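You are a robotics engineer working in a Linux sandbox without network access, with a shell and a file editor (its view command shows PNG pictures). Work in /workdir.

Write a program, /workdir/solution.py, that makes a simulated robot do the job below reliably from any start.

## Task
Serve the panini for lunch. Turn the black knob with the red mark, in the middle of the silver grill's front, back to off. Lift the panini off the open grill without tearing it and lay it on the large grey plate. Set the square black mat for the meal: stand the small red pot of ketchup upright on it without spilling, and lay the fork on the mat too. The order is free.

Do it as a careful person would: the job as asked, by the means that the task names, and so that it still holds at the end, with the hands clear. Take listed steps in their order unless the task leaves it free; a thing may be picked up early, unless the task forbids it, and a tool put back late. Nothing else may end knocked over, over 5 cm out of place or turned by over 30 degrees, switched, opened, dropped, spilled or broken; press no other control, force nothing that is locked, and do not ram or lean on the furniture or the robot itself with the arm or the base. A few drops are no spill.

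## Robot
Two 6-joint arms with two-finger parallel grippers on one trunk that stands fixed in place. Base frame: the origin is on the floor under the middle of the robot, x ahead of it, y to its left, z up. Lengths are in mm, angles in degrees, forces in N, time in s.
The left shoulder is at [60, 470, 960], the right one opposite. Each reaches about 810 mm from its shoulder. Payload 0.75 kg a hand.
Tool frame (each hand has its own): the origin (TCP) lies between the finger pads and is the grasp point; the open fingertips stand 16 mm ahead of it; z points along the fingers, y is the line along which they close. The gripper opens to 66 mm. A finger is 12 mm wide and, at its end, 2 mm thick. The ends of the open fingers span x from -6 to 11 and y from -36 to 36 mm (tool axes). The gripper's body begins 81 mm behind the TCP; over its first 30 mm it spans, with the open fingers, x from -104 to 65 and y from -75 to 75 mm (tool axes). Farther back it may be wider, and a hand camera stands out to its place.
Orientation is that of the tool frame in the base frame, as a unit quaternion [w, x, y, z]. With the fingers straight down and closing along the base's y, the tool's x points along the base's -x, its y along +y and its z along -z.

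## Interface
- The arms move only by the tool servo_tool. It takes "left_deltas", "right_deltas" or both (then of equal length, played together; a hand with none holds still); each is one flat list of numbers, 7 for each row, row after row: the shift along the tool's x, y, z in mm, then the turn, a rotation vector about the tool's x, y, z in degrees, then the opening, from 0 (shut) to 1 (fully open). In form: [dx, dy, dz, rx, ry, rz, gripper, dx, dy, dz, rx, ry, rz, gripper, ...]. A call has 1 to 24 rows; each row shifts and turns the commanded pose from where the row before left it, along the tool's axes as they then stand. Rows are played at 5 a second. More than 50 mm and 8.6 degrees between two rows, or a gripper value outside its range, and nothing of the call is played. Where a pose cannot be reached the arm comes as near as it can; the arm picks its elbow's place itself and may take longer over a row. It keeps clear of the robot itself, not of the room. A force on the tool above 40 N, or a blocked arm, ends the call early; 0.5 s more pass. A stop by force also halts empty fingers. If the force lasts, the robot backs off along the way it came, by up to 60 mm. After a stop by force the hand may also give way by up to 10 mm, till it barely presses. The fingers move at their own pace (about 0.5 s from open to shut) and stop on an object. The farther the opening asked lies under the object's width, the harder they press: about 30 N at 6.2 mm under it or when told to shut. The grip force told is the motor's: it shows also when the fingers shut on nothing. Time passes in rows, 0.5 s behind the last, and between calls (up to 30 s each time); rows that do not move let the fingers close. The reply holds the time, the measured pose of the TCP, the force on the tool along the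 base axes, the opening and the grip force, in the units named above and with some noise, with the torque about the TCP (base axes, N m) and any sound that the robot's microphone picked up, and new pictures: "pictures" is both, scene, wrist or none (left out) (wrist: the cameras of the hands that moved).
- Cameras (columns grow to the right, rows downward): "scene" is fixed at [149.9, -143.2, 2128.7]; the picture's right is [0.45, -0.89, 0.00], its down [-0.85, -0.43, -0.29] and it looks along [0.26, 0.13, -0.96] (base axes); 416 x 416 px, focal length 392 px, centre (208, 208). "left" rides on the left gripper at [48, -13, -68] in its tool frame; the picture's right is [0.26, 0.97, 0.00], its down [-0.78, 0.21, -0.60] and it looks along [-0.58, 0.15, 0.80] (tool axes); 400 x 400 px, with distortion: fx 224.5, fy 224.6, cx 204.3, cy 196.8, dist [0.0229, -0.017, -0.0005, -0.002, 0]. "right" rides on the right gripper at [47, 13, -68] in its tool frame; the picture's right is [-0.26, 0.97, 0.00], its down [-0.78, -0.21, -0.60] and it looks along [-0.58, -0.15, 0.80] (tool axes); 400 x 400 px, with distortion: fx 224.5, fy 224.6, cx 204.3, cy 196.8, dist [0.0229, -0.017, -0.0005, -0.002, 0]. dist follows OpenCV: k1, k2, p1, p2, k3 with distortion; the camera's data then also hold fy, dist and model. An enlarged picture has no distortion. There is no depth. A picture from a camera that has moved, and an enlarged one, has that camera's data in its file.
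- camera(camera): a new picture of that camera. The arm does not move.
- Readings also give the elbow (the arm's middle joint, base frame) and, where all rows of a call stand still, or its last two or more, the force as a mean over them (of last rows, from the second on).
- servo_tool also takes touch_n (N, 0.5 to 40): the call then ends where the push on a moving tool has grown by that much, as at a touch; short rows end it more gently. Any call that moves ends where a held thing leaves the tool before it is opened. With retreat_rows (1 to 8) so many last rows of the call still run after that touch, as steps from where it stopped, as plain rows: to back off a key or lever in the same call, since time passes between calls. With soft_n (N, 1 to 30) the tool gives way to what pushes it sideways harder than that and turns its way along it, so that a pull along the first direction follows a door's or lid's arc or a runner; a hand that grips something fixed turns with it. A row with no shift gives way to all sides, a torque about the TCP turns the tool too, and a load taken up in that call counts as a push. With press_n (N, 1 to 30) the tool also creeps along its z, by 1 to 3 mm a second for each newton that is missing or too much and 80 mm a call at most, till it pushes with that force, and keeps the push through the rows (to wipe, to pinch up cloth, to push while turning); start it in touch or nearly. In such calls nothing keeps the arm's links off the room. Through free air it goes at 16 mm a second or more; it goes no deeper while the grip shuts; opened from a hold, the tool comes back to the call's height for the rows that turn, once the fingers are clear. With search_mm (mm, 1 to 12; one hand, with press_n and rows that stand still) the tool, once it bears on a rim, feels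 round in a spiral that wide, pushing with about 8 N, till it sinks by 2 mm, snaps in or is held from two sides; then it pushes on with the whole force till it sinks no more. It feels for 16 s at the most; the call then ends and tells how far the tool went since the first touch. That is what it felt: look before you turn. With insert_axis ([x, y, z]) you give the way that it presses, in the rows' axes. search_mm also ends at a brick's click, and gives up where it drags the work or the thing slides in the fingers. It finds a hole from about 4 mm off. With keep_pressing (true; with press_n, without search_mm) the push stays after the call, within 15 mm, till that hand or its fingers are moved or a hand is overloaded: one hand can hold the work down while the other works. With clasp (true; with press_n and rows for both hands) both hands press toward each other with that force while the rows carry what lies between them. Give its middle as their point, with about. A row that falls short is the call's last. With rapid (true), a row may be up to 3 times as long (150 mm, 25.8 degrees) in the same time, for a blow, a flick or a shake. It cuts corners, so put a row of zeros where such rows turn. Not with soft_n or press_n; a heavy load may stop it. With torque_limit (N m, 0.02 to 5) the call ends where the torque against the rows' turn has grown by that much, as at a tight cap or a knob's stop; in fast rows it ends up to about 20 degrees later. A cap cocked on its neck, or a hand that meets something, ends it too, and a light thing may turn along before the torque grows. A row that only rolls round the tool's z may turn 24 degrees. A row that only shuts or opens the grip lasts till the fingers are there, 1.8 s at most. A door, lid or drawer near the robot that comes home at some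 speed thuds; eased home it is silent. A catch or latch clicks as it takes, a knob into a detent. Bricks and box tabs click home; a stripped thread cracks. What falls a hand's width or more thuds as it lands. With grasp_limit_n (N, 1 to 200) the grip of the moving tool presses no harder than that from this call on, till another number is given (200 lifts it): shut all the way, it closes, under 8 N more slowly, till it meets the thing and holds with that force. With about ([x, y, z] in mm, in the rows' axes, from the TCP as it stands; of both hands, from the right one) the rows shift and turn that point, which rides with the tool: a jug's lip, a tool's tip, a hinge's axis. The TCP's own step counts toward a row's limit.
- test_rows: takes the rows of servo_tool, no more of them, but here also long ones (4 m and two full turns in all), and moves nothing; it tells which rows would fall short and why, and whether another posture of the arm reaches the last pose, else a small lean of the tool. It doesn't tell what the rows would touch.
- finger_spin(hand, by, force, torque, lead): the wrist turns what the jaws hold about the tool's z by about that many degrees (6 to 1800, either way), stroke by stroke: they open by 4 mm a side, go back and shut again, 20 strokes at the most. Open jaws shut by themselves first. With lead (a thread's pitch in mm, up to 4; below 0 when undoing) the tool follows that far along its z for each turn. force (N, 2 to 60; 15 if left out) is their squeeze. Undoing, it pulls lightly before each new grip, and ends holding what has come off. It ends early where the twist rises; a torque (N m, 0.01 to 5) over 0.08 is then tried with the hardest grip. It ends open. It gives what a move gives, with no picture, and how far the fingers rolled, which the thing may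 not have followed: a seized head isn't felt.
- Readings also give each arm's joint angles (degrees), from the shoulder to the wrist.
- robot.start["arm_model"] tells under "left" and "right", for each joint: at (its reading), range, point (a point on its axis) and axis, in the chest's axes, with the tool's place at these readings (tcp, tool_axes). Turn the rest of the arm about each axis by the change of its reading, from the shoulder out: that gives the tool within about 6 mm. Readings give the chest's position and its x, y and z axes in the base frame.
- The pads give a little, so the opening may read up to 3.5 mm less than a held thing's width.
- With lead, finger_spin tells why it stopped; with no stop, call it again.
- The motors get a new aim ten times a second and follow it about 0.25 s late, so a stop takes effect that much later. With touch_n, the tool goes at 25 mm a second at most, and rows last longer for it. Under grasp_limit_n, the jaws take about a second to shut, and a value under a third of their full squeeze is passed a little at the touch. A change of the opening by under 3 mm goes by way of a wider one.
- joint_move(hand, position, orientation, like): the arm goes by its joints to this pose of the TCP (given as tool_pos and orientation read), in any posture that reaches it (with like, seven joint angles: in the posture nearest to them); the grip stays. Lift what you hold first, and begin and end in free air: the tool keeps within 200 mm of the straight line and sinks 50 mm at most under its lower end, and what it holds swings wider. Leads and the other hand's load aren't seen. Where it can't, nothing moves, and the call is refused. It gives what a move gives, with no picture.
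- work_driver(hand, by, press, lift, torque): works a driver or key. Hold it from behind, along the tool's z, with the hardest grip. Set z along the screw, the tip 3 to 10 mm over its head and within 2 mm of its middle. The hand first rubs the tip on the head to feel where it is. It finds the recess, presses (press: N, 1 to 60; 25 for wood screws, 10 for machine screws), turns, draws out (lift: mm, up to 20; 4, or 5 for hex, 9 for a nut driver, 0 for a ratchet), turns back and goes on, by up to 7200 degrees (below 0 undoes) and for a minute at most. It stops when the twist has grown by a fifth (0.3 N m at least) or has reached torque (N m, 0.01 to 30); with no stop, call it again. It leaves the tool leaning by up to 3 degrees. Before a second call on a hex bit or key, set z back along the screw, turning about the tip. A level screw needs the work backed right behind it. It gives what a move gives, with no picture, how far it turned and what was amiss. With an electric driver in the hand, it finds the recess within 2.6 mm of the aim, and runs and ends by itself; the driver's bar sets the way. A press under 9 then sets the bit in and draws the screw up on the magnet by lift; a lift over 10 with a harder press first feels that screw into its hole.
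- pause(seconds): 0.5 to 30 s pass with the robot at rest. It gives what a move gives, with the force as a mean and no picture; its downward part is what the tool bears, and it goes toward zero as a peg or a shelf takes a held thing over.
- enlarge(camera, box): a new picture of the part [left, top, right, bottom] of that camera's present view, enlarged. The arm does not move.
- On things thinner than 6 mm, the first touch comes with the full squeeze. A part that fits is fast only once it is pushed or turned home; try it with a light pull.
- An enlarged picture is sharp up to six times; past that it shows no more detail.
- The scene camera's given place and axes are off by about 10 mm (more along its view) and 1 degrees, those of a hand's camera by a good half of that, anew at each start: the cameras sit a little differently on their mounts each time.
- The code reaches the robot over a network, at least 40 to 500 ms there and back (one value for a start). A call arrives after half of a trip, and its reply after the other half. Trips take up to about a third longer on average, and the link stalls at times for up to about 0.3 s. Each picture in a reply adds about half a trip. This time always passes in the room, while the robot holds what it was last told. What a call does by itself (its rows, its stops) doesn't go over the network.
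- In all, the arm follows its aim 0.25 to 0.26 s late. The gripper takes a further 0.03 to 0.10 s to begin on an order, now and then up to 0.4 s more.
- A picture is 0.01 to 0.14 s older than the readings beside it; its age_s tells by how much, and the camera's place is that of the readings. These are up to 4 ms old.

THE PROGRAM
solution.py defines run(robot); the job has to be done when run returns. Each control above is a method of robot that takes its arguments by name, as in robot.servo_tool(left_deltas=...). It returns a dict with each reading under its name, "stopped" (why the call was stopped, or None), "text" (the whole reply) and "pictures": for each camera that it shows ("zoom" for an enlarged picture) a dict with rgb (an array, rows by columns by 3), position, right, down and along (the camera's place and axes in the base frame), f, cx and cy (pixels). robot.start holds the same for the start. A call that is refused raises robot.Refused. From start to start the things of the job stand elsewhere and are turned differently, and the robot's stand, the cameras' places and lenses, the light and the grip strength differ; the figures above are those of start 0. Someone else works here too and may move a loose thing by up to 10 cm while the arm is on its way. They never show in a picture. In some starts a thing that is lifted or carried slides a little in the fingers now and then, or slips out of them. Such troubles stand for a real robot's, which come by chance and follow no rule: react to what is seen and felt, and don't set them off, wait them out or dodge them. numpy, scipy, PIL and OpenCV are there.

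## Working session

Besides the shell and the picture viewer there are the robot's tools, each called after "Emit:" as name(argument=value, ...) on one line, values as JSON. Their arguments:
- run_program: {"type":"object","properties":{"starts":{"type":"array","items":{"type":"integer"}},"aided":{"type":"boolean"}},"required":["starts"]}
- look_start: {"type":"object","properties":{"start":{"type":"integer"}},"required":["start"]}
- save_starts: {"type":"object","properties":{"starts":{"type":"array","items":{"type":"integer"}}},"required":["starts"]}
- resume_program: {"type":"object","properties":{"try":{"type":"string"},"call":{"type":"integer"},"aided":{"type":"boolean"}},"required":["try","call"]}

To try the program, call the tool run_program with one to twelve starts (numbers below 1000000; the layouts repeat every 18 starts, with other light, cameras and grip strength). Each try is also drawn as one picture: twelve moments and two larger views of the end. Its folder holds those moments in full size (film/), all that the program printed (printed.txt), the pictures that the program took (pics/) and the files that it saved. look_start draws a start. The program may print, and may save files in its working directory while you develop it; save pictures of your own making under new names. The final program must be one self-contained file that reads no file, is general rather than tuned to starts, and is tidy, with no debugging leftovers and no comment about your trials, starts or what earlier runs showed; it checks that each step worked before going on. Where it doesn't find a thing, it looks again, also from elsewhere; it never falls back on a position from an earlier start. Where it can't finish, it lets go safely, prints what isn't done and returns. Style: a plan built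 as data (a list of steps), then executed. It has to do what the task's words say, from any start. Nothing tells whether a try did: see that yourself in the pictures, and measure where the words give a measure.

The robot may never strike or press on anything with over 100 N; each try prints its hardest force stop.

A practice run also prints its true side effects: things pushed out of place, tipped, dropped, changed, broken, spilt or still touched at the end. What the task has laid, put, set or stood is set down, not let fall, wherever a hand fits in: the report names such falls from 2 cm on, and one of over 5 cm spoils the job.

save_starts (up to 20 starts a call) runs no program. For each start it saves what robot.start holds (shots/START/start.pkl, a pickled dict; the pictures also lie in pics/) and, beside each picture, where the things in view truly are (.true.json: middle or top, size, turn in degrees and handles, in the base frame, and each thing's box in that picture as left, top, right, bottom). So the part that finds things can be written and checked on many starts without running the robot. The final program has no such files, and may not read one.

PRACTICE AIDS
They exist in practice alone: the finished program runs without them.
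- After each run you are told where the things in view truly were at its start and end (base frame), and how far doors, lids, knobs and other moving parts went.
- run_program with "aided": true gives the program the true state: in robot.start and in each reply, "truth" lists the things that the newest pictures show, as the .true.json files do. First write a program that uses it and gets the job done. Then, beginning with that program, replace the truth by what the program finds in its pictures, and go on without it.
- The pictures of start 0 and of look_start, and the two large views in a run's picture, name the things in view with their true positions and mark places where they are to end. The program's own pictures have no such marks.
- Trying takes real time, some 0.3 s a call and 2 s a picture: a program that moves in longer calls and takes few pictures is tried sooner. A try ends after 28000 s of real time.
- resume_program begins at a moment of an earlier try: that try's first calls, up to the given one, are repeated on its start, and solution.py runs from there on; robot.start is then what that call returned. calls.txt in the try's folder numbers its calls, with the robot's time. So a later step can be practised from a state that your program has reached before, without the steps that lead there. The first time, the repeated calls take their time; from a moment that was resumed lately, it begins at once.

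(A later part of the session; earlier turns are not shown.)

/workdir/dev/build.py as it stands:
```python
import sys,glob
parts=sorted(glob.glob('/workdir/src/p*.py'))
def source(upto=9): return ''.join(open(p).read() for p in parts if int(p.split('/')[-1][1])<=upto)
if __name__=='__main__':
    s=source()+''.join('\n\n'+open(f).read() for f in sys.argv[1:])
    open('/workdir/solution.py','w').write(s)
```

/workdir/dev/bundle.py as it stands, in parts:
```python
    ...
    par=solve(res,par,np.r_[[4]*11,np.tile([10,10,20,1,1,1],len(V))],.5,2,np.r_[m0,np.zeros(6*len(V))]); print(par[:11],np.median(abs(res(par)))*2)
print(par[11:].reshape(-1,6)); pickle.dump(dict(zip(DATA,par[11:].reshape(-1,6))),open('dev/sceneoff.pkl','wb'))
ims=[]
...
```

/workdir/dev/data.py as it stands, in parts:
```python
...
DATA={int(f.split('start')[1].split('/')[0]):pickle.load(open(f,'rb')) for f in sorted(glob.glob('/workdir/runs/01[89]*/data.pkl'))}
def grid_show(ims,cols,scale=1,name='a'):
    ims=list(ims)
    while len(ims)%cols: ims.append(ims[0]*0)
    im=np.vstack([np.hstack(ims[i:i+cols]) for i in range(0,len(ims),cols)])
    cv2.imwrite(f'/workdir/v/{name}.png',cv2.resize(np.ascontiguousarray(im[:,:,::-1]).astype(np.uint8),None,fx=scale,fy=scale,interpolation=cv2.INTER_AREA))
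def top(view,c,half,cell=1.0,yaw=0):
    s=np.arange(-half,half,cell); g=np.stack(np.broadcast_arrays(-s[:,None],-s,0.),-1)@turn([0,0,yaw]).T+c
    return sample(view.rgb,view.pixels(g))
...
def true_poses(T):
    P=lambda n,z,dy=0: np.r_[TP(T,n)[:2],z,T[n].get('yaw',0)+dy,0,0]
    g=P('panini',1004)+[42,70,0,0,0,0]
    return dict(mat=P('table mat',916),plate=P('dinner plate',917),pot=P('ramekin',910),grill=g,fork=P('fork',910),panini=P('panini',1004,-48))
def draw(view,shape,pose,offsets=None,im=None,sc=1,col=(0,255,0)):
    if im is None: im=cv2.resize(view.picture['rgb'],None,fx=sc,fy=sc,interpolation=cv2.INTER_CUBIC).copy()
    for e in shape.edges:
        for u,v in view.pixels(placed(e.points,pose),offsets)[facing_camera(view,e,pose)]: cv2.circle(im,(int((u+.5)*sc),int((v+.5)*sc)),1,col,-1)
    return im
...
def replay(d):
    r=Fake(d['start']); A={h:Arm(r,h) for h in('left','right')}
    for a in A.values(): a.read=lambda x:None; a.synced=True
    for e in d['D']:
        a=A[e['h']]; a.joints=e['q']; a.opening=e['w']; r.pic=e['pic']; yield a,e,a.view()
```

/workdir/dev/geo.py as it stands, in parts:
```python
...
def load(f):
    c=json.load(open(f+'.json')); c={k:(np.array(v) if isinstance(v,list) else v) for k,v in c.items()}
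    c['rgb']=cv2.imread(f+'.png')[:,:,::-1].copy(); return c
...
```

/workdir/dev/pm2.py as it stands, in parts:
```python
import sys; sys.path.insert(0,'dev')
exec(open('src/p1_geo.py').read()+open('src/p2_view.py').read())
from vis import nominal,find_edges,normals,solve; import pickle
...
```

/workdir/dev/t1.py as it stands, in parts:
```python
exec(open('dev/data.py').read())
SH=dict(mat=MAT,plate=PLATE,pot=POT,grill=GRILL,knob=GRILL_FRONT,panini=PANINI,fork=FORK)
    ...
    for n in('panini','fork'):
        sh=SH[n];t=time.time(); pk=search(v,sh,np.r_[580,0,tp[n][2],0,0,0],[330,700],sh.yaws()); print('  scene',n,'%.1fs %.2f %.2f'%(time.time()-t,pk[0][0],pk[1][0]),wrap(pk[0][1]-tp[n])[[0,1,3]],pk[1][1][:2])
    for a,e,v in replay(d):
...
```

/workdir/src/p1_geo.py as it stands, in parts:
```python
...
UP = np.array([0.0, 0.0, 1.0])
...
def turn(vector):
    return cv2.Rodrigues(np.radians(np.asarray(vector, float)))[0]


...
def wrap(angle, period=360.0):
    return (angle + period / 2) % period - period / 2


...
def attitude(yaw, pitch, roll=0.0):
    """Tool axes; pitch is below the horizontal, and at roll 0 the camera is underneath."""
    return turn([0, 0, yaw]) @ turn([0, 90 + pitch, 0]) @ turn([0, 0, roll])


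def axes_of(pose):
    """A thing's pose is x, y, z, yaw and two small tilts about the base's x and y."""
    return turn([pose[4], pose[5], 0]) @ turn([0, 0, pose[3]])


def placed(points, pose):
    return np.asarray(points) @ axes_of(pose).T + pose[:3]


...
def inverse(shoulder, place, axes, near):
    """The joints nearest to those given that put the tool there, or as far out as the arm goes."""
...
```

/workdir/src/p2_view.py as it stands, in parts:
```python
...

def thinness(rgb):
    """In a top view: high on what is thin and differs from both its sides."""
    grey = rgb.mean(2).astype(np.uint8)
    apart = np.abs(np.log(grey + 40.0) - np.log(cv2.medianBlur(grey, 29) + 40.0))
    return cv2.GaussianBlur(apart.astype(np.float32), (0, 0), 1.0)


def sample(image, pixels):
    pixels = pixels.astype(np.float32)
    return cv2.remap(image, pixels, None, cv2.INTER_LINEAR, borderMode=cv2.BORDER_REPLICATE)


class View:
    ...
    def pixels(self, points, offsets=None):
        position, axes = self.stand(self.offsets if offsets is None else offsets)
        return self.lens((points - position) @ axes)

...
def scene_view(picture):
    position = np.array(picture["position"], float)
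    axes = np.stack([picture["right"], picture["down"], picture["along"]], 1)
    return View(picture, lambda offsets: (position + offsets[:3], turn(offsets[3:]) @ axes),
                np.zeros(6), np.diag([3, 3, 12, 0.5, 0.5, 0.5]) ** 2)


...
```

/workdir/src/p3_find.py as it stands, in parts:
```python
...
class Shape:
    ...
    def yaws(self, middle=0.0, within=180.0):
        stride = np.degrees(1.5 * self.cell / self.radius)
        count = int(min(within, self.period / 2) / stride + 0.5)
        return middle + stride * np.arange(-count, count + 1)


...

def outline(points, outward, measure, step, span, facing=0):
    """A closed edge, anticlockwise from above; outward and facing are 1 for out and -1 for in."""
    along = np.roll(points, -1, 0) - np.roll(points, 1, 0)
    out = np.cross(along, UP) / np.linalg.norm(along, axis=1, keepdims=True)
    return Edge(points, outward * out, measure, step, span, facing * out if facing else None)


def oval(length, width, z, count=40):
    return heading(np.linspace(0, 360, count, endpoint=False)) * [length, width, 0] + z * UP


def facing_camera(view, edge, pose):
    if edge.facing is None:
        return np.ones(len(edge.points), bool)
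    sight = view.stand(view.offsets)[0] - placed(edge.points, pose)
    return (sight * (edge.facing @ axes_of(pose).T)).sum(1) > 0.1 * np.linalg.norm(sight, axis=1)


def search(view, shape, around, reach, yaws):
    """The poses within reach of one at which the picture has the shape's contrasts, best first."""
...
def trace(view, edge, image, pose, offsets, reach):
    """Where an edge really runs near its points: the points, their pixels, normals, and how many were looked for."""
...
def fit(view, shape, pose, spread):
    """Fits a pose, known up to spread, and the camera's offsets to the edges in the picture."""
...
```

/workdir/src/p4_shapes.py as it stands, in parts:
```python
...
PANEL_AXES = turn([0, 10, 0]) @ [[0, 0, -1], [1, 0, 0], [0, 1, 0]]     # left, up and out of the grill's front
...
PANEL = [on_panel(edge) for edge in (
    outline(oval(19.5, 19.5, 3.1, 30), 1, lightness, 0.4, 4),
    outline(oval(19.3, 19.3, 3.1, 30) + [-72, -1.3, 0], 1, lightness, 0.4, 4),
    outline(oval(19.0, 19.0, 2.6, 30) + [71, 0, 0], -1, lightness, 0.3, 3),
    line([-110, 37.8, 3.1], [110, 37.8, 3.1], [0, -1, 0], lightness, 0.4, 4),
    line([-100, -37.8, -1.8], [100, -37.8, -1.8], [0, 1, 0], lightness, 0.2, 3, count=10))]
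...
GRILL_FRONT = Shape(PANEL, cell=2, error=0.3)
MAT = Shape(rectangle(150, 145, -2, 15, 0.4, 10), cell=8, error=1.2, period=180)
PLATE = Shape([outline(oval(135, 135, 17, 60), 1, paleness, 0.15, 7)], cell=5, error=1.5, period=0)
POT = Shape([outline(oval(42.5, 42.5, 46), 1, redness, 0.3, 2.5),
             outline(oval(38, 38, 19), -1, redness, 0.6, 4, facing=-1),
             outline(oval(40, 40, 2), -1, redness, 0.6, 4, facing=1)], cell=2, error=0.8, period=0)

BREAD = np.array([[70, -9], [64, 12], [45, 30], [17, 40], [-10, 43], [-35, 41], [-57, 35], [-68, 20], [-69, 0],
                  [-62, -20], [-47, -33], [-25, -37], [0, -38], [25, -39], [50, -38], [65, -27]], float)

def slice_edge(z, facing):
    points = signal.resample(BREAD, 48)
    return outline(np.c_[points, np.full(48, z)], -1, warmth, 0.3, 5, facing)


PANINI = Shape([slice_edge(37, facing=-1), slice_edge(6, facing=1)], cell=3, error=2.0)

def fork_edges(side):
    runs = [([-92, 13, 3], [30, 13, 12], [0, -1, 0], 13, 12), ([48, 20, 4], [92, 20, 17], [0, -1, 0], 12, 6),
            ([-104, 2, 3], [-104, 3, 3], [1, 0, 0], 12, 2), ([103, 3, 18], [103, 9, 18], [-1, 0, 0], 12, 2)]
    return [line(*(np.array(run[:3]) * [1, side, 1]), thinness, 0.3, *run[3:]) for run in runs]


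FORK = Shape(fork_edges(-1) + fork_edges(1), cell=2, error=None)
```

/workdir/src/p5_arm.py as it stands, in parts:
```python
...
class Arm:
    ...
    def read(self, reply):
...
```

View /workdir/v/a.png

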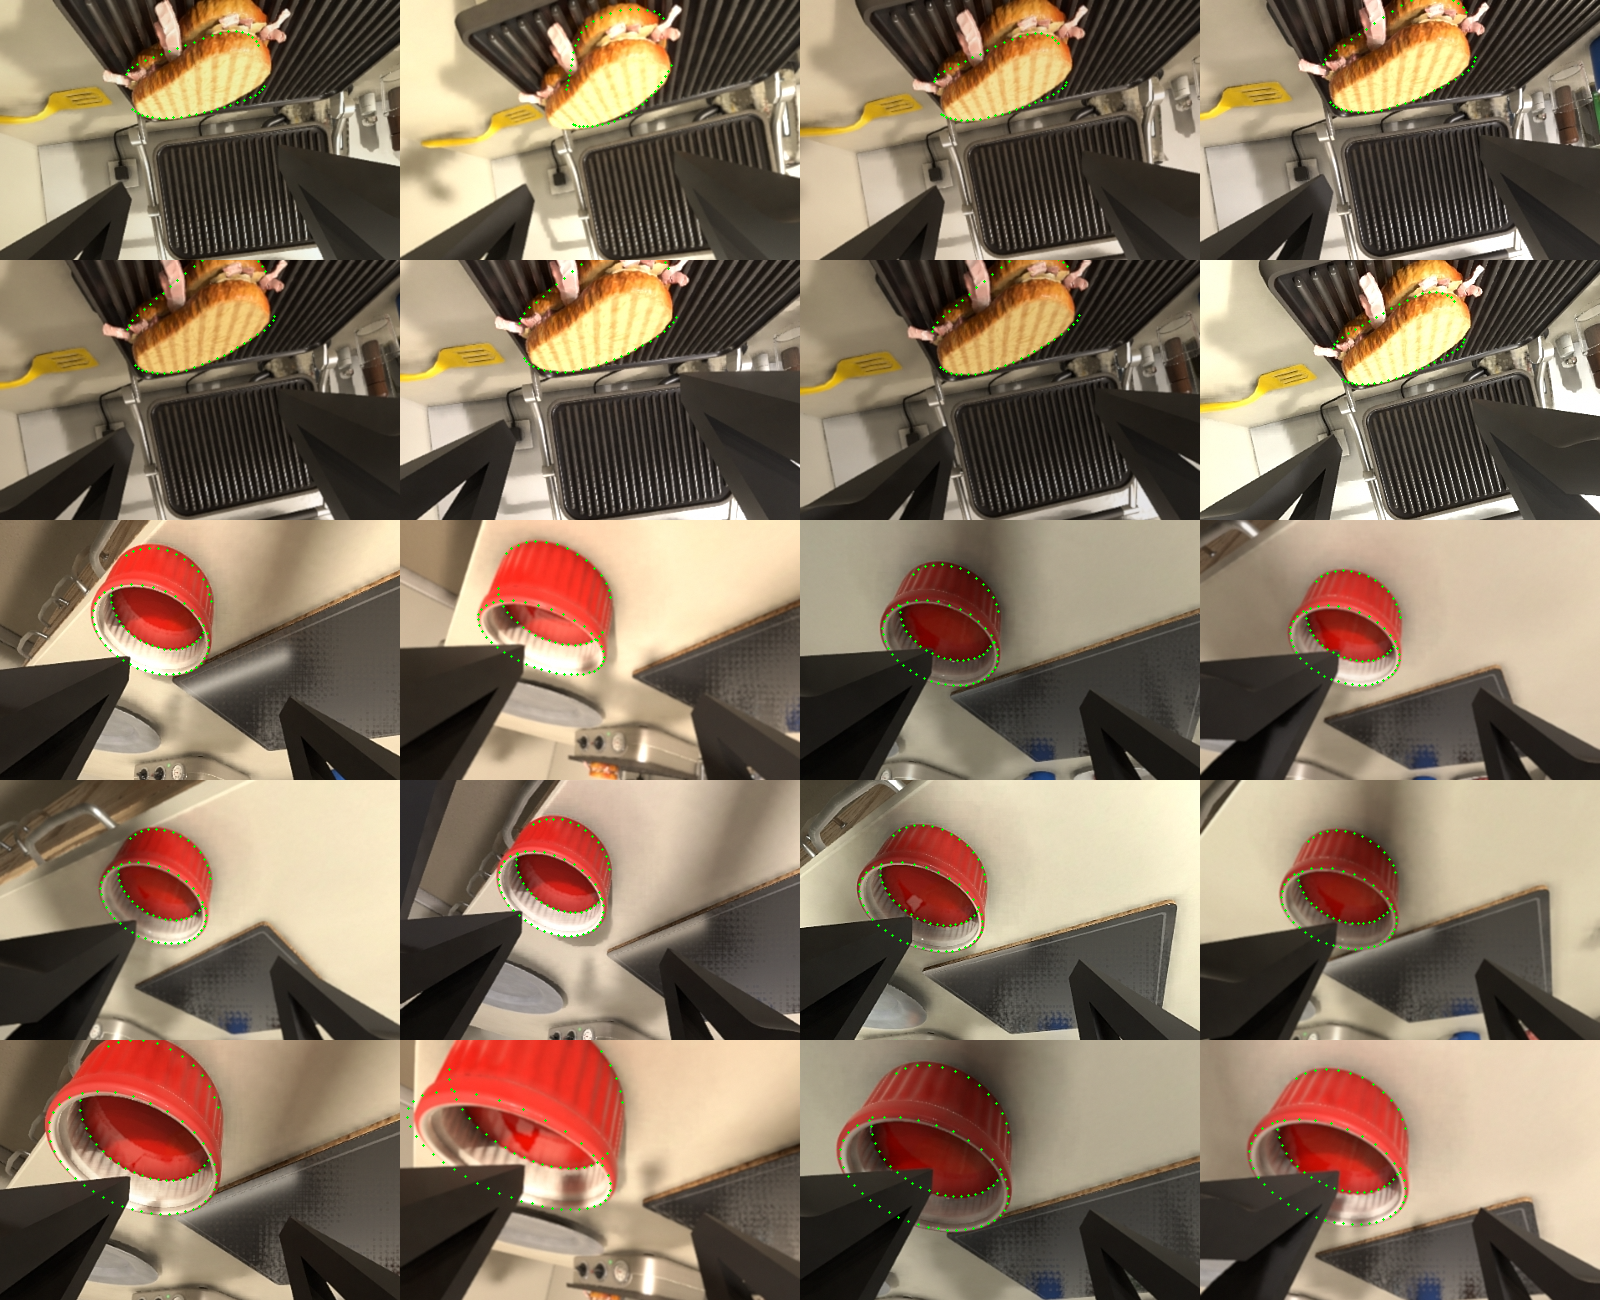

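```bash
cd /workdir; python - <<'E'
p='src/p3_find.py'; s=open(p).read()
s=s.replace("""    return (sight * (edge.facing @ axes_of(pose).T)).sum(1) > 0.1 * np.linalg.norm(sight, axis=1)""","""    return (sight * (edge.facing @ axes_of(pose).T)).sum(1) > 0""")
s=s.replace("def outline(points, outward, measure, step, span, facing=0):","def outline(points, outward, measure, step, span, facing=0, overhang=0.0):")
s=s.replace("facing * out if facing else None","facing * out - overhang * UP if facing else None")
open(p,'w').write(s)
E
sed -i 's/redness, 0.6, 4, facing=1)/redness, 0.6, 4, facing=1, overhang=0.2)/' src/p4_shapes.py
cat > dev/bundle2.py <<'E'
exec(open('dev/data.py').read())
from scipy.optimize import least_squares
import scipy.sparse as sp
SO=pickle.load(open('dev/sceneoff.pkl','rb'))
def shapes(m):
    def sl(dr,z,f):
        b=BREAD*(1+dr/np.linalg.norm(BREAD,axis=1))[:,None]; return outline(np.c_[signal.resample(b,48),np.full(48,z)],-1,warmth,.3,5,f)
    return dict(mat=MAT.edges,plate=[outline(oval(m[6],m[6],m[7],60),1,paleness,.15,7)],knob=PANEL,
      pot=[outline(oval(m[0],m[0],m[1]),1,redness,.3,2.5),outline(oval(m[2],m[2],m[3]),-1,redness,.6,4,facing=-1),outline(oval(m[4],m[4],m[5]),-1,redness,.6,4,facing=1,overhang=.2)],
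      panini=[sl(m[10:26],m[8],-1),sl(m[26:42],m[9],1)])
m0=np.r_[42.6,46,38,19,40,2,135,17,37,6,np.zeros(32)]; ms=np.r_[2,1,2,3,2,2,2,2,3,3,np.full(32,4)]; M=len(m0)
V=[];X=[];X0=[];R=[]
for k,d in DATA.items():
    tp=true_poses(d['T']); tp['knob']=tp['grill']-[7,1,0,0,0,0]
    v=scene_view(d['mosaic']); v.offsets=SO[k]
    V.append((v,None,[('panini',tp['panini']),('pot',tp['pot']),('plate',tp['plate'])]))
    G={}
    for a,e,v in replay(d):
        if e['tag']=='fork': continue
        G.setdefault(a.side,[]).append((e['tag'],v,a))
    for side,L in G.items():
        a=L[0][2]; off=np.zeros(6); A=[]
        for n,v,_ in L:
            sh=dict(mat=MAT,pot=POT,plate=PLATE,knob=GRILL_FRONT).get(n)
            if sh is None: continue
            v.offsets=off; pk=search(v,sh,tp[n],50,sh.yaws(tp[n][3],8)); s=fit(v,sh,pk[0][1],[30,30,1,2 if sh.period else 1e-3,.3,.3]); off=s.offsets
            P=np.vstack([e.points for e in sh.edges])[::7]; A.append((v,placed(P,np.r_[tp[n]]),v.pixels(placed(P,s.pose),s.offsets)))
        Li=np.linalg.inv(np.linalg.cholesky(a.first_doubt))
        off=least_squares(lambda x:np.r_[np.concatenate([(v.pixels(P,x)-q).ravel()/10 for v,P,q in A]),Li@x],off).x
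        for n,v,_ in L:
            v.offsets=off
            if n=='panini' : continue
            V.append((v,len(X),[(n,tp[n])] if n!='grill' else [('knob',tp['knob']),('panini',tp['panini'])]))
        X.append(off); R.append(Li)
NV=len(V); par=np.r_[m0,np.ravel(X),np.zeros(6*NV)]; B=M+6*len(X)
def offs(par,i):
    v,g,_=V[i]; return (v.offsets if g is None else par[M+6*g:M+6*g+6])+par[B+6*i:B+6*i+6]
for reach in (9,6,4,3):
    S=shapes(par[:M]); Q=[]
    for i,(v,g,L) in enumerate(V):
        for n,ps in L:
            for j,e in enumerate(S[n]):
                p,q,nr,_=trace(v,e,e.measure(v.rgb),ps,offs(par,i),reach)
                if len(p): Q.append((i,n,ps,j,[int(np.argmin(abs(e.points-x).sum(1))) for x in p],q,nr))
    def res(par):
        S=shapes(par[:M]); r=np.concatenate([((V[i][0].pixels(placed(S[n][j].points[ix],ps),offs(par,i))-q)*nr).sum(1) for i,n,ps,j,ix,q,nr in Q])
        c=reach/3; r=np.sign(r)*c*np.sqrt(np.log1p((r/c)**2))/1.5
        return np.r_[r,(par[:M]-m0)/ms,np.concatenate([L@par[M+6*g:M+6*g+6] for g,L in enumerate(R)]),par[B:]/.25]
    nr_=sum(len(x[4]) for x in Q); Js=sp.lil_matrix((nr_+len(par),len(par)),dtype=int); o=0
    for i,n,ps,j,ix,q,nr in Q:
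        rows=slice(o,o+len(ix)); o+=len(ix); Js[rows,B+6*i:B+6*i+6]=1
        if n=='pot': Js[rows,2*j:2*j+2]=1
        if n=='plate': Js[rows,6:8]=1
        if n=='panini': Js[rows,8+j]=1; Js[rows,10+16*j:26+16*j]=1
        if V[i][1] is not None: Js[rows,M+6*V[i][1]:M+6*V[i][1]+6]=1
    for i in range(len(par)): Js[o+i,i]=1
    for g in range(len(X)): Js[o+M+6*g:o+M+6*g+6,M+6*g:M+6*g+6]=1
    z=least_squares(res,par,jac_sparsity=Js,max_nfev=8,x_scale='jac'); par=z.x; print(reach,par[:10],np.median(abs(z.fun[:o]))*1.5,flush=True)
print(par[10:26],par[26:42]); print(par[M:B].reshape(-1,6)); print(par[B:].reshape(-1,6).std(0))
for dr in (par[10:26],par[26:42]): print((BREAD*(1+dr/np.linalg.norm(BREAD,axis=1))[:,None]).round().astype(int).tolist())
S=shapes(par[:M]); ims=[]
for i,(v,g,L) in enumerate(V):
    if len(L)==2:
        v.offsets=offs(par,i); im=None
        for n,ps in L: im=draw(v,Shape(S[n],1,1),ps,None,im,2)
        ims.append(im[40:440,150:550])
grid_show(ims,4)
E
timeout 560 python dev/bundle2.py
```

```text
9 [ 42.6  46.4  37.8  19.3  42.    1.3 135.4  16.2  40.3   4.7] 0.3748256096486173
6 [ 42.6  46.9  37.8  19.9  42.    1.8 135.5  16.8  40.5   5.2] 0.3214432490218662
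4 [ 42.6  47.1  37.9  20.1  42.1   2.1 135.5  17.6  40.6   5.5] 0.2908546166650726
3 [ 42.6  47.3  38.   20.1  42.1   2.2 135.5  18.   40.7   5.4] 0.27506202463515206
[-1.1 -1.9 -1.6  0.5  1.2  0.2 -2.8 -1.7  0.5  2.7  2.5  0.9 -0.3  1.9  0.1 -1.3] [-2.  -0.2 -1.1 -1.5 -1.3 -1.6 -2.   1.4  3.   5.2  4.4  1.7 -0.4  4.4  3.8  8.5]
[[-1.3 -0.5  0.9  1.6 -2.7 -1.8]
 [ 1.3 -0.   0.2 -4.  -0.4  0.5]
 [-0.8  0.9 -1.4  3.   0.9 -3.2]
 [-0.   0.5 -0.3 -0.3  0.6 -0.8]
 [-1.3  0.7 -0.4  3.3 -0.   0.7]
 [ 0.3 -0.8  1.  -1.1 -1.8 -0.4]
 [-1.1  0.5 -0.2  2.6  0.1  1.2]
 [-0.2 -0.4  0.5  0.4 -1.1 -2.5]
 [ 0.6  0.2 -0.2 -1.2  0.3 -1.9]
 [-0.3 -0.4  0.9  0.2 -0.9 -0.4]
 [ 0.8 -0.4  0.6 -2.8 -1.   0.9]
 [ 0.3  0.6 -0.2 -2.   0.5 -2.9]
 [-1.1  1.6 -1.1  4.1  1.5 -2.2]
 [-0.3 -0.4  0.9  0.8 -1.1 -0.2]
 [-1.6  0.5 -0.3  4.  -0.4 -0.3]
 [-0.4 -0.   0.   0.6  0.1  1.8]]
[0.1 0.1 0.1 0.1 0.1 0. ]
[[69, -9], [62, 12], [44, 29], [17, 40], [-10, 44], [-35, 41], [-55, 34], [-66, 20], [-69, 0], [-65, -21], [-49, -34], [-25, -38], [0, -38], [26, -41], [50, -38], [64, -26]]
[[68, -9], [64, 12], [44, 29], [16, 39], [-10, 42], [-34, 40], [-55, 34], [-69, 20], [-72, 0], [-67, -22], [-51, -36], [-26, -38], [0, -38], [27, -43], [53, -40], [73, -30]]
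```

View /workdir/v/a.png

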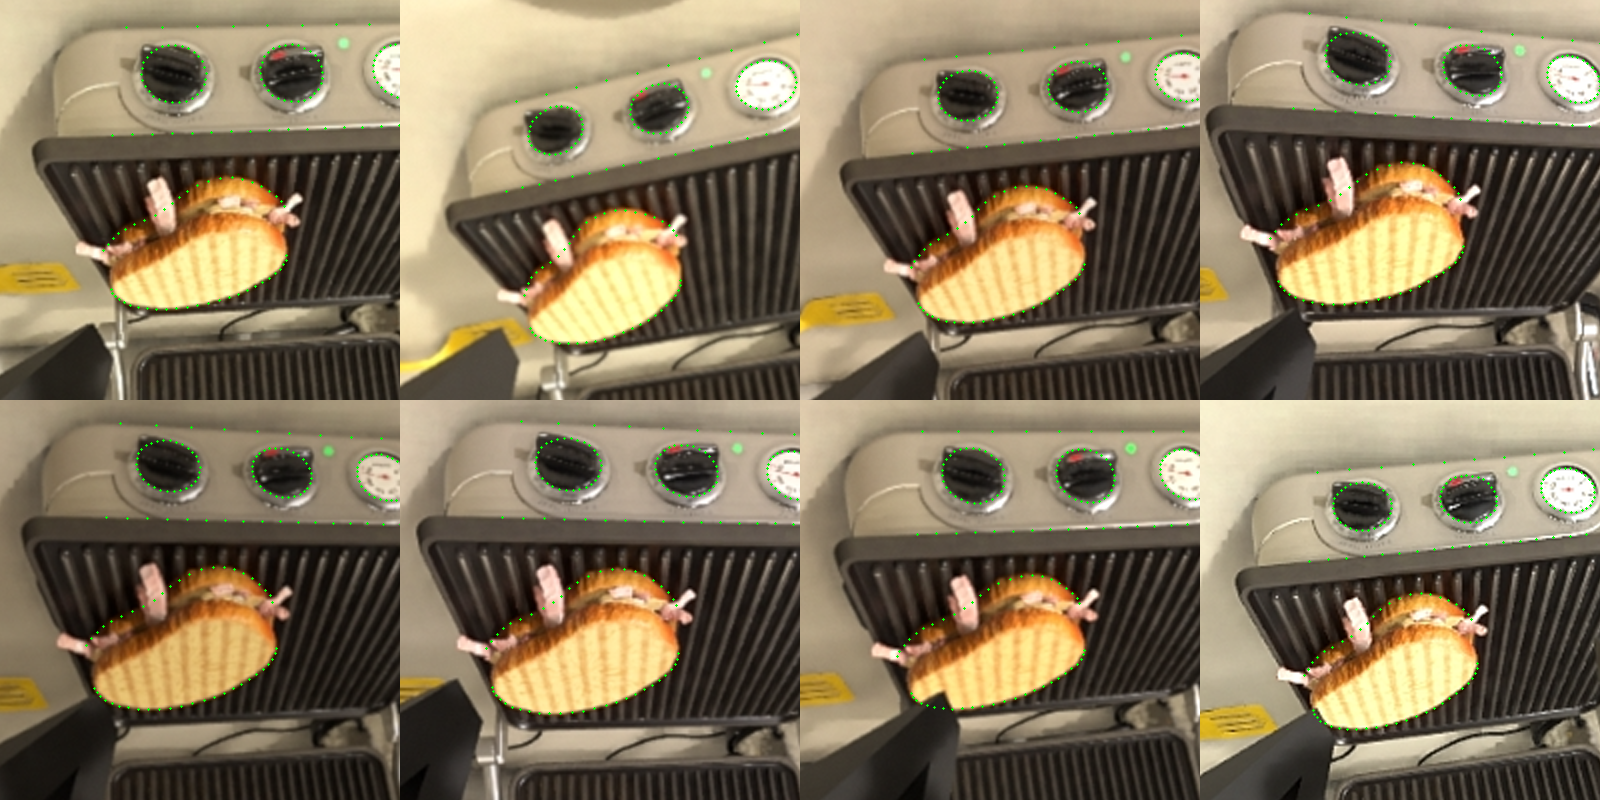

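```bash
cd /workdir; python - <<'E'
p='src/p4_shapes.py'; s=open(p).read()
s=s.replace("oval(42.5, 42.5, 46)","oval(42.6, 42.6, 46.3)").replace("oval(40, 40, 2)","oval(42, 42, 1.3)").replace("oval(135, 135, 17","oval(135.5, 135.5, 17")
i=s.index("BREAD ="); j=s.index("def slice_edge")
s=s[:i]+'''BREAD = np.array([[69, -9], [62, 12], [44, 29], [17, 40], [-10, 44], [-35, 41], [-55, 34], [-67, 20], [-71, 0],
                  [-66, -21], [-50, -35], [-25, -38], [0, -38], [26, -41], [50, -38], [65, -26]], float)


'''+s[j:]
s=s.replace("slice_edge(37, facing=-1), slice_edge(6, facing=1)], cell=3, error=2.0","slice_edge(40, facing=-1), slice_edge(5, facing=1)], cell=3, error=1.5")
open(p,'w').write(s)
p='src/p2_view.py'; s=open(p).read()
i=s.index("def thinness"); j=s.index("def sample")
s=s[:i]+'''def thinness(rgb):
    """In a top view: high on what is thin and lies on plain ground."""
    ground = np.log(cv2.medianBlur(rgb.astype(np.uint8), 31) + np.float32(40))
    apart = cv2.GaussianBlur(np.abs(np.log(rgb + 40) - ground).mean(2), (0, 0), 1.0)
    border = cv2.morphologyEx(ground, cv2.MORPH_GRADIENT, np.ones((9, 9))).max(2)
    return apart * np.clip(2 - border / 0.2, 0, 1)


'''+s[j:]
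open(p,'w').write(s)
E
cat > dev/t2.py <<'E'
exec(open('dev/data.py').read())
ims=[];sh=FORK
for k,d in DATA.items():
    tp=true_poses(d['T']); print(k); v=scene_view(d['mosaic'])
    for n in('panini','fork'):
        sh=dict(panini=PANINI,fork=FORK)[n];t=time.time(); pk=search(v,sh,np.r_[580,0,tp[n][2],0,0,0],[330,700],sh.yaws()); print('  scene',n,'%.1fs %.2f %.2f'%(time.time()-t,pk[0][0],pk[1][0]),wrap(pk[0][1]-tp[n])[[0,1,3]],pk[1][1][:2])
    for a,e,v in replay(d):
        n=e['tag']
        if n=='mat':
            pk=search(v,MAT,tp[n],50,MAT.yaws(tp[n][3],10)); s=fit(v,MAT,pk[0][1],[30,30,1,5,.3,.3]); a.offsets,a.doubt=s.offsets,s.doubt
        if n!='fork': continue
        pk=search(v,FORK,tp[n],110,FORK.yaws()); p=pk[0][1]; fl=search(v,FORK,p,30,FORK.yaws(p[3]+180,10))[0][0]
        print('  %.2f %.2f flipped %.2f'%(pk[0][0],pk[1][0] if len(pk)>1 else 0,fl),wrap(p-tp[n])[[0,1,3]])
        r=top(v,tp[n][:3]+[0,0,6],160,2,tp[n][3]); ims.append(np.hstack([r,np.dstack([np.clip(thinness(r)*600,0,255)]*3)]))
grid_show(ims,3,1.2)
E
python dev/t2.py
```

```text
18
  scene panini 1.0s 0.79 0.59 [ -20.     5.  -179.7] [334.  93.]
  scene fork 5.6s 0.80 0.72 [-30.  10.  -1.] [584. 582.]
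  0.74 0.56 flipped 0.68 [8.  4.  0.5]
  0.80 0.75 flipped 0.71 [12.   6.  -2.5]
  0.76 0.72 flipped 0.71 [106.  100.  147.2]
33
  scene panini 0.7s 0.97 0.49 [16.   8.   0.5] [472. 435.]
  scene fork 4.9s 0.92 0.56 [25.  14.   2.3] [ 720. -524.]
  0.61 0.00 flipped 0.49 [-8.  -6.  -2.2]
  0.66 0.00 flipped 0.53 [ 2.   2.  -5.1]
  0.63 0.00 flipped 0.48 [ 0.   4.  -5.1]
19
  scene panini 0.8s 0.76 0.53 [-12.   -5.   -2.9] [397. 174.]
  scene fork 5.1s 0.81 0.66 [-4.  0.  0.] [ 882. -344.]
  0.75 0.23 flipped 0.66 [-4.  0.  0.]
  0.62 0.31 flipped 0.49 [-6.  2.  0.]
  0.49 0.00 flipped 0.43 [-24.   8.   0.]
23
  scene panini 0.8s 0.87 0.50 [-9.  18.  -2.9] [841. 279.]
  scene fork 4.9s 0.85 0.74 [-27.   16.    1.9] [428. 642.]
  0.83 0.00 flipped 0.69 [0.  6.  1.9]
  0.75 0.67 flipped 0.59 [2.  6.  0.4]
  0.64 0.61 flipped 0.50 [ 0.   6.  -1.1]
24
  scene panini 0.7s 0.87 0.49 [-24.  -21.   -2.9] [835. 261.]
  scene fork 5.1s 0.89 0.69 [-18.  -11.   -0.3] [ 870. -338.]
  0.73 0.62 flipped 0.64 [-6.  -6.  -3.2]
  0.60 0.49 flipped 0.51 [-8.  -4.  -3.2]
  0.61 0.25 flipped 0.50 [-10.   -4.   -4.7]
25
  scene panini 0.8s 0.94 0.50 [ 45.   -1.  170.1] [844. 237.]
  scene fork 5.0s 0.91 0.71 [26.   1.   2.9] [466. 576.]
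  0.73 0.50 flipped 0.63 [-6.   6.  -0.1]
  0.65 0.00 flipped 0.53 [-4.  10.   1.4]
  0.64 0.00 flipped 0.59 [ 24.  -26.    1.4]
29
  scene panini 0.7s 0.88 0.45 [16.   6.   0.5] [688. 603.]
  scene fork 5.1s 0.90 0.88 [36.  -3.  47.6] [590. 536.]
  0.84 0.61 flipped 0.69 [ 2.  -2.  -2.8]
  0.70 0.00 flipped 0.63 [38.  26.   0.2]
  0.66 0.16 flipped 0.44 [ 42.   80.  -39.8]
32
  scene panini 0.7s 0.85 0.55 [  9.  -10.    3.9] [421. 549.]
  scene fork 4.7s 0.92 0.62 [-3. -3. -1.] [454. 568.]
  0.75 0.00 flipped 0.64 [-8.  0. -4.]
  0.75 0.00 flipped 0.66 [-6.   0.  -2.5]
  0.58 0.32 flipped 0.52 [-8.  0. -7.]
```

View /workdir/v/a.png

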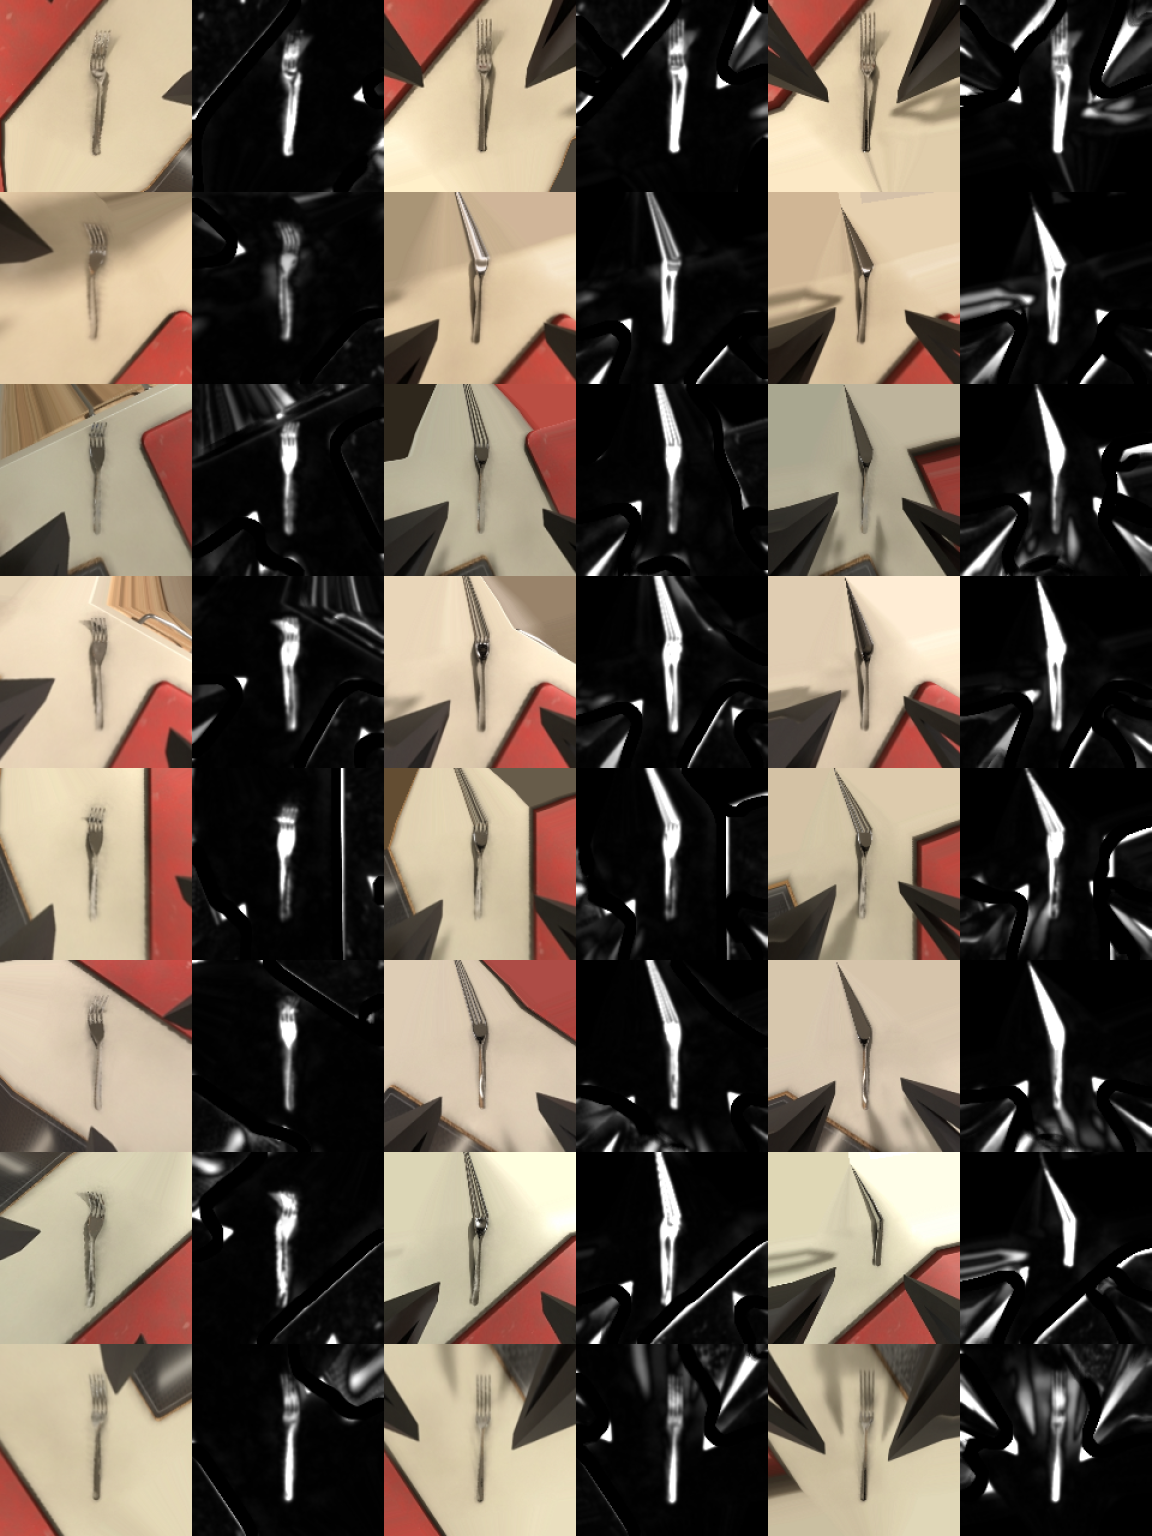

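```bash
cd /workdir; sed -i 's/np.ones((9, 9))).max(2)/np.ones((17, 17))).max(2)/' src/p2_view.py
sed -i 's/\[1, 0, 0\], 12, 2)/[1, 0, 0], 12, 3)/; s/\[-1, 0, 0\], 12, 2)/[-1, 0, 0], 12, 3)/; s/thinness, 0.3, /thinness, 0.2, /' src/p4_shapes.py; python dev/t2.py | grep -v panini
cat > dev/t3.py <<'E'
exec(open('dev/data.py').read())
S=np.array([60,-470,960.])
def kp(K,phi,tilt):
    a=-PANEL_AXES[:,2]; R=turn(a*phi)@attitude(0,10+tilt); return K-a*15-R@[2.5,0,9],R
for K in [(631,-248),(631,-298),(631,-349),(631,-398),(681,-248),(681,-298),(681,-449)]:
    K=np.r_[K,955.7]
    for tilt in (30,38):
        q=np.array([0,20,80,0,60,0.]); o=[]
        for phi in (-10,-30,-50,0,20,40):
            p,R=kp(K,phi,tilt); q=inverse(S,p,R,q); low=min((p+R@[x,y,-81])[2] for x,y in[(65,0),(10,75),(10,-75),(-104,0)]); o.append('%4d/%3d/%4d z%d'%(q[3],q[4],q[5],low))
        print(K[:2],tilt,' | '.join(o))
E
python dev/t3.py
```

```text
18
  scene fork 6.5s 0.92 0.65 [-30.  10.  -1.] [ 796. -180.]
  0.80 0.00 flipped 0.76 [6.  2.  0.5]
  0.84 0.00 flipped 0.83 [12.   4.  -3.9]
  0.74 0.59 flipped 0.73 [-16.  -18.   -2.5]
33
  scene fork 6.1s 0.99 0.65 [25.  14.   2.3] [ 418. -352.]
  0.79 0.00 flipped 0.65 [-4.  -4.  -2.2]
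  0.66 0.00 flipped 0.55 [ 2.   2.  -5.1]
  0.62 0.62 flipped 0.50 [ 0.   2.  -6.6]
19
  scene fork 6.2s 0.83 0.71 [-2.  0.  0.] [ 882. -344.]
  0.92 0.00 flipped 0.70 [-2.  0.  0.]
  0.67 0.00 flipped 0.50 [-4.  0.  0.]
  0.53 0.00 flipped 0.49 [-14.   0.   3.]
23
  scene fork 5.9s 0.87 0.84 [ 175.   -40.  -115.2] [328. 546.]
  0.98 0.00 flipped 0.73 [0.  6.  1.9]
  0.76 0.00 flipped 0.61 [8.  8.  0.4]
  0.65 0.65 flipped 0.54 [ 0.   4.  -1.1]
24
  scene fork 5.7s 0.96 0.77 [-16.  -13.   -1.7] [ 870. -264.]
  0.87 0.33 flipped 0.69 [-4.  -6.  -3.2]
  0.64 0.00 flipped 0.54 [-8.  -4.  -3.2]
  0.66 0.00 flipped 0.65 [ 32.  -10.   -7.7]
25
  scene fork 5.2s 0.98 0.82 [26.   1.   2.9] [900. 626.]
  0.86 0.00 flipped 0.69 [-4.   4.   1.4]
  0.65 0.00 flipped 0.52 [ 0.   6.  -0.1]
  0.67 0.00 flipped 0.50 [ 8.  -8.   5.8]
29
  scene fork 4.8s 0.91 0.60 [12.   5.  -1.3] [ 830. -122.]
  0.93 0.00 flipped 0.73 [ 0.  -4.  -2.8]
  0.65 0.00 flipped 0.55 [ 2.  -2.  -7.2]
  0.45 0.21 flipped 0.33 [-46.  -36.   10.6]
32
  scene fork 4.7s 0.97 0.66 [-3. -3. -1.] [ 776. -204.]
  0.78 0.00 flipped 0.73 [-8.  0. -4.]
  0.86 0.00 flipped 0.77 [-8.   2.  -2.5]
  0.67 0.00 flipped 0.66 [ 2. -8. -7.]
[ 631. -248.] 30  -52/ 36/  59 z968 |  -61/ 47/  50 z968 |  -70/ 56/  41 z940 |  -47/ 30/  63 z968 |  -37/ 16/  69 z968 |   21/  2/  26 z954
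[ 631. -248.] 38  -37/ 45/  44 z983 |  -50/ 56/  39 z976 |  -62/ 65/  33 z946 |  -30/ 38/  45 z983 |   -9/ 24/  41 z983 |   38/ 14/   8 z961
[ 631. -298.] 30  -52/ 30/  57 z968 |  -63/ 42/  51 z968 |  -74/ 51/  44 z940 |  -46/ 24/  59 z968 |  -25/ 11/  53 z968 |  -96/ -6/ 140 z954
[ 631. -298.] 38  -36/ 39/  41 z983 |  -51/ 50/  39 z976 |  -64/ 60/  35 z946 |  -27/ 33/  40 z983 |    0/ 22/  27 z983 |   52/ 17/  -9 z961
[ 631. -349.] 30  -51/ 25/  53 z968 |  -66/ 36/  51 z968 |  -78/ 46/  47 z940 |  -41/ 19/  51 z968 |    2/  9/  22 z968 |   88/ 12/ -47 z954
[ 631. -349.] 38  -33/ 34/  35 z983 |  -52/ 44/  38 z976 |  -67/ 54/  37 z946 |  -21/ 29/  31 z983 |   13/ 22/  11 z983 |   60/ 22/ -21 z961
[ 631. -398.] 30  -48/ 19/  46 z968 |  -68/ 30/  51 z968 |  -83/ 40/  49 z940 |  -31/ 15/  37 z968 |   33/ 10/ -12 z968 |   86/ 18/ -50 z954
[ 631. -398.] 38  -29/ 30/  27 z983 |  -52/ 39/  35 z976 |  -70/ 48/  37 z946 |  -14/ 26/  20 z983 |   24/ 23/  -3 z983 |   63/ 27/ -28 z961
[ 681. -248.] 30  -44/ 38/  48 z968 |  -55/ 48/  41 z968 |  -66/ 56/  32 z940 |  -39/ 32/  51 z968 |  -23/ 19/  53 z968 |   20/  7/  26 z954
[ 681. -248.] 38  -32/ 49/  36 z983 |  -45/ 59/  30 z976 |  -58/ 67/  23 z946 |  -24/ 43/  37 z983 |   -4/ 30/  35 z983 |   31/ 20/  14 z961
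[ 681. -298.] 30  -44/ 32/  46 z968 |  -58/ 42/  42 z968 |  -70/ 50/  36 z940 |  -36/ 27/  47 z968 |  -12/ 16/  39 z968 |   52/  9/  -8 z954
[ 681. -298.] 38  -31/ 43/  33 z983 |  -46/ 53/  31 z976 |  -61/ 60/  26 z946 |  -21/ 38/  32 z983 |    3/ 28/  24 z983 |   43/ 22/   0 z961
[ 681. -449.] 30  -28/ 18/  21 z968 |  -60/ 25/  37 z968 |  -81/ 34/  41 z940 |   -7/ 16/   8 z968 |   39/ 18/ -21 z968 |   72/ 24/ -38 z954
[ 681. -449.] 38  -18/ 31/  12 z983 |  -45/ 36/  23 z976 |  -68/ 43/  29 z946 |   -3/ 30/   4 z983 |   28/ 31/ -10 z983 |   57/ 35/ -23 z961
```

```bash
cd /workdir; python - <<'E'
exec(open('dev/data.py').read())
ims=[]
for k,c in ((23,[450,500,916]),(25,[800,550,916]),(24,[800,-300,916])):
    v=scene_view(DATA[k]['mosaic']); r=top(v,np.array(c),260,2); ims+=[r,np.dstack([np.clip(thinness(r)*900,0,255)]*3)]
grid_show(ims,6,1)
E
```

```text
(no output)
```

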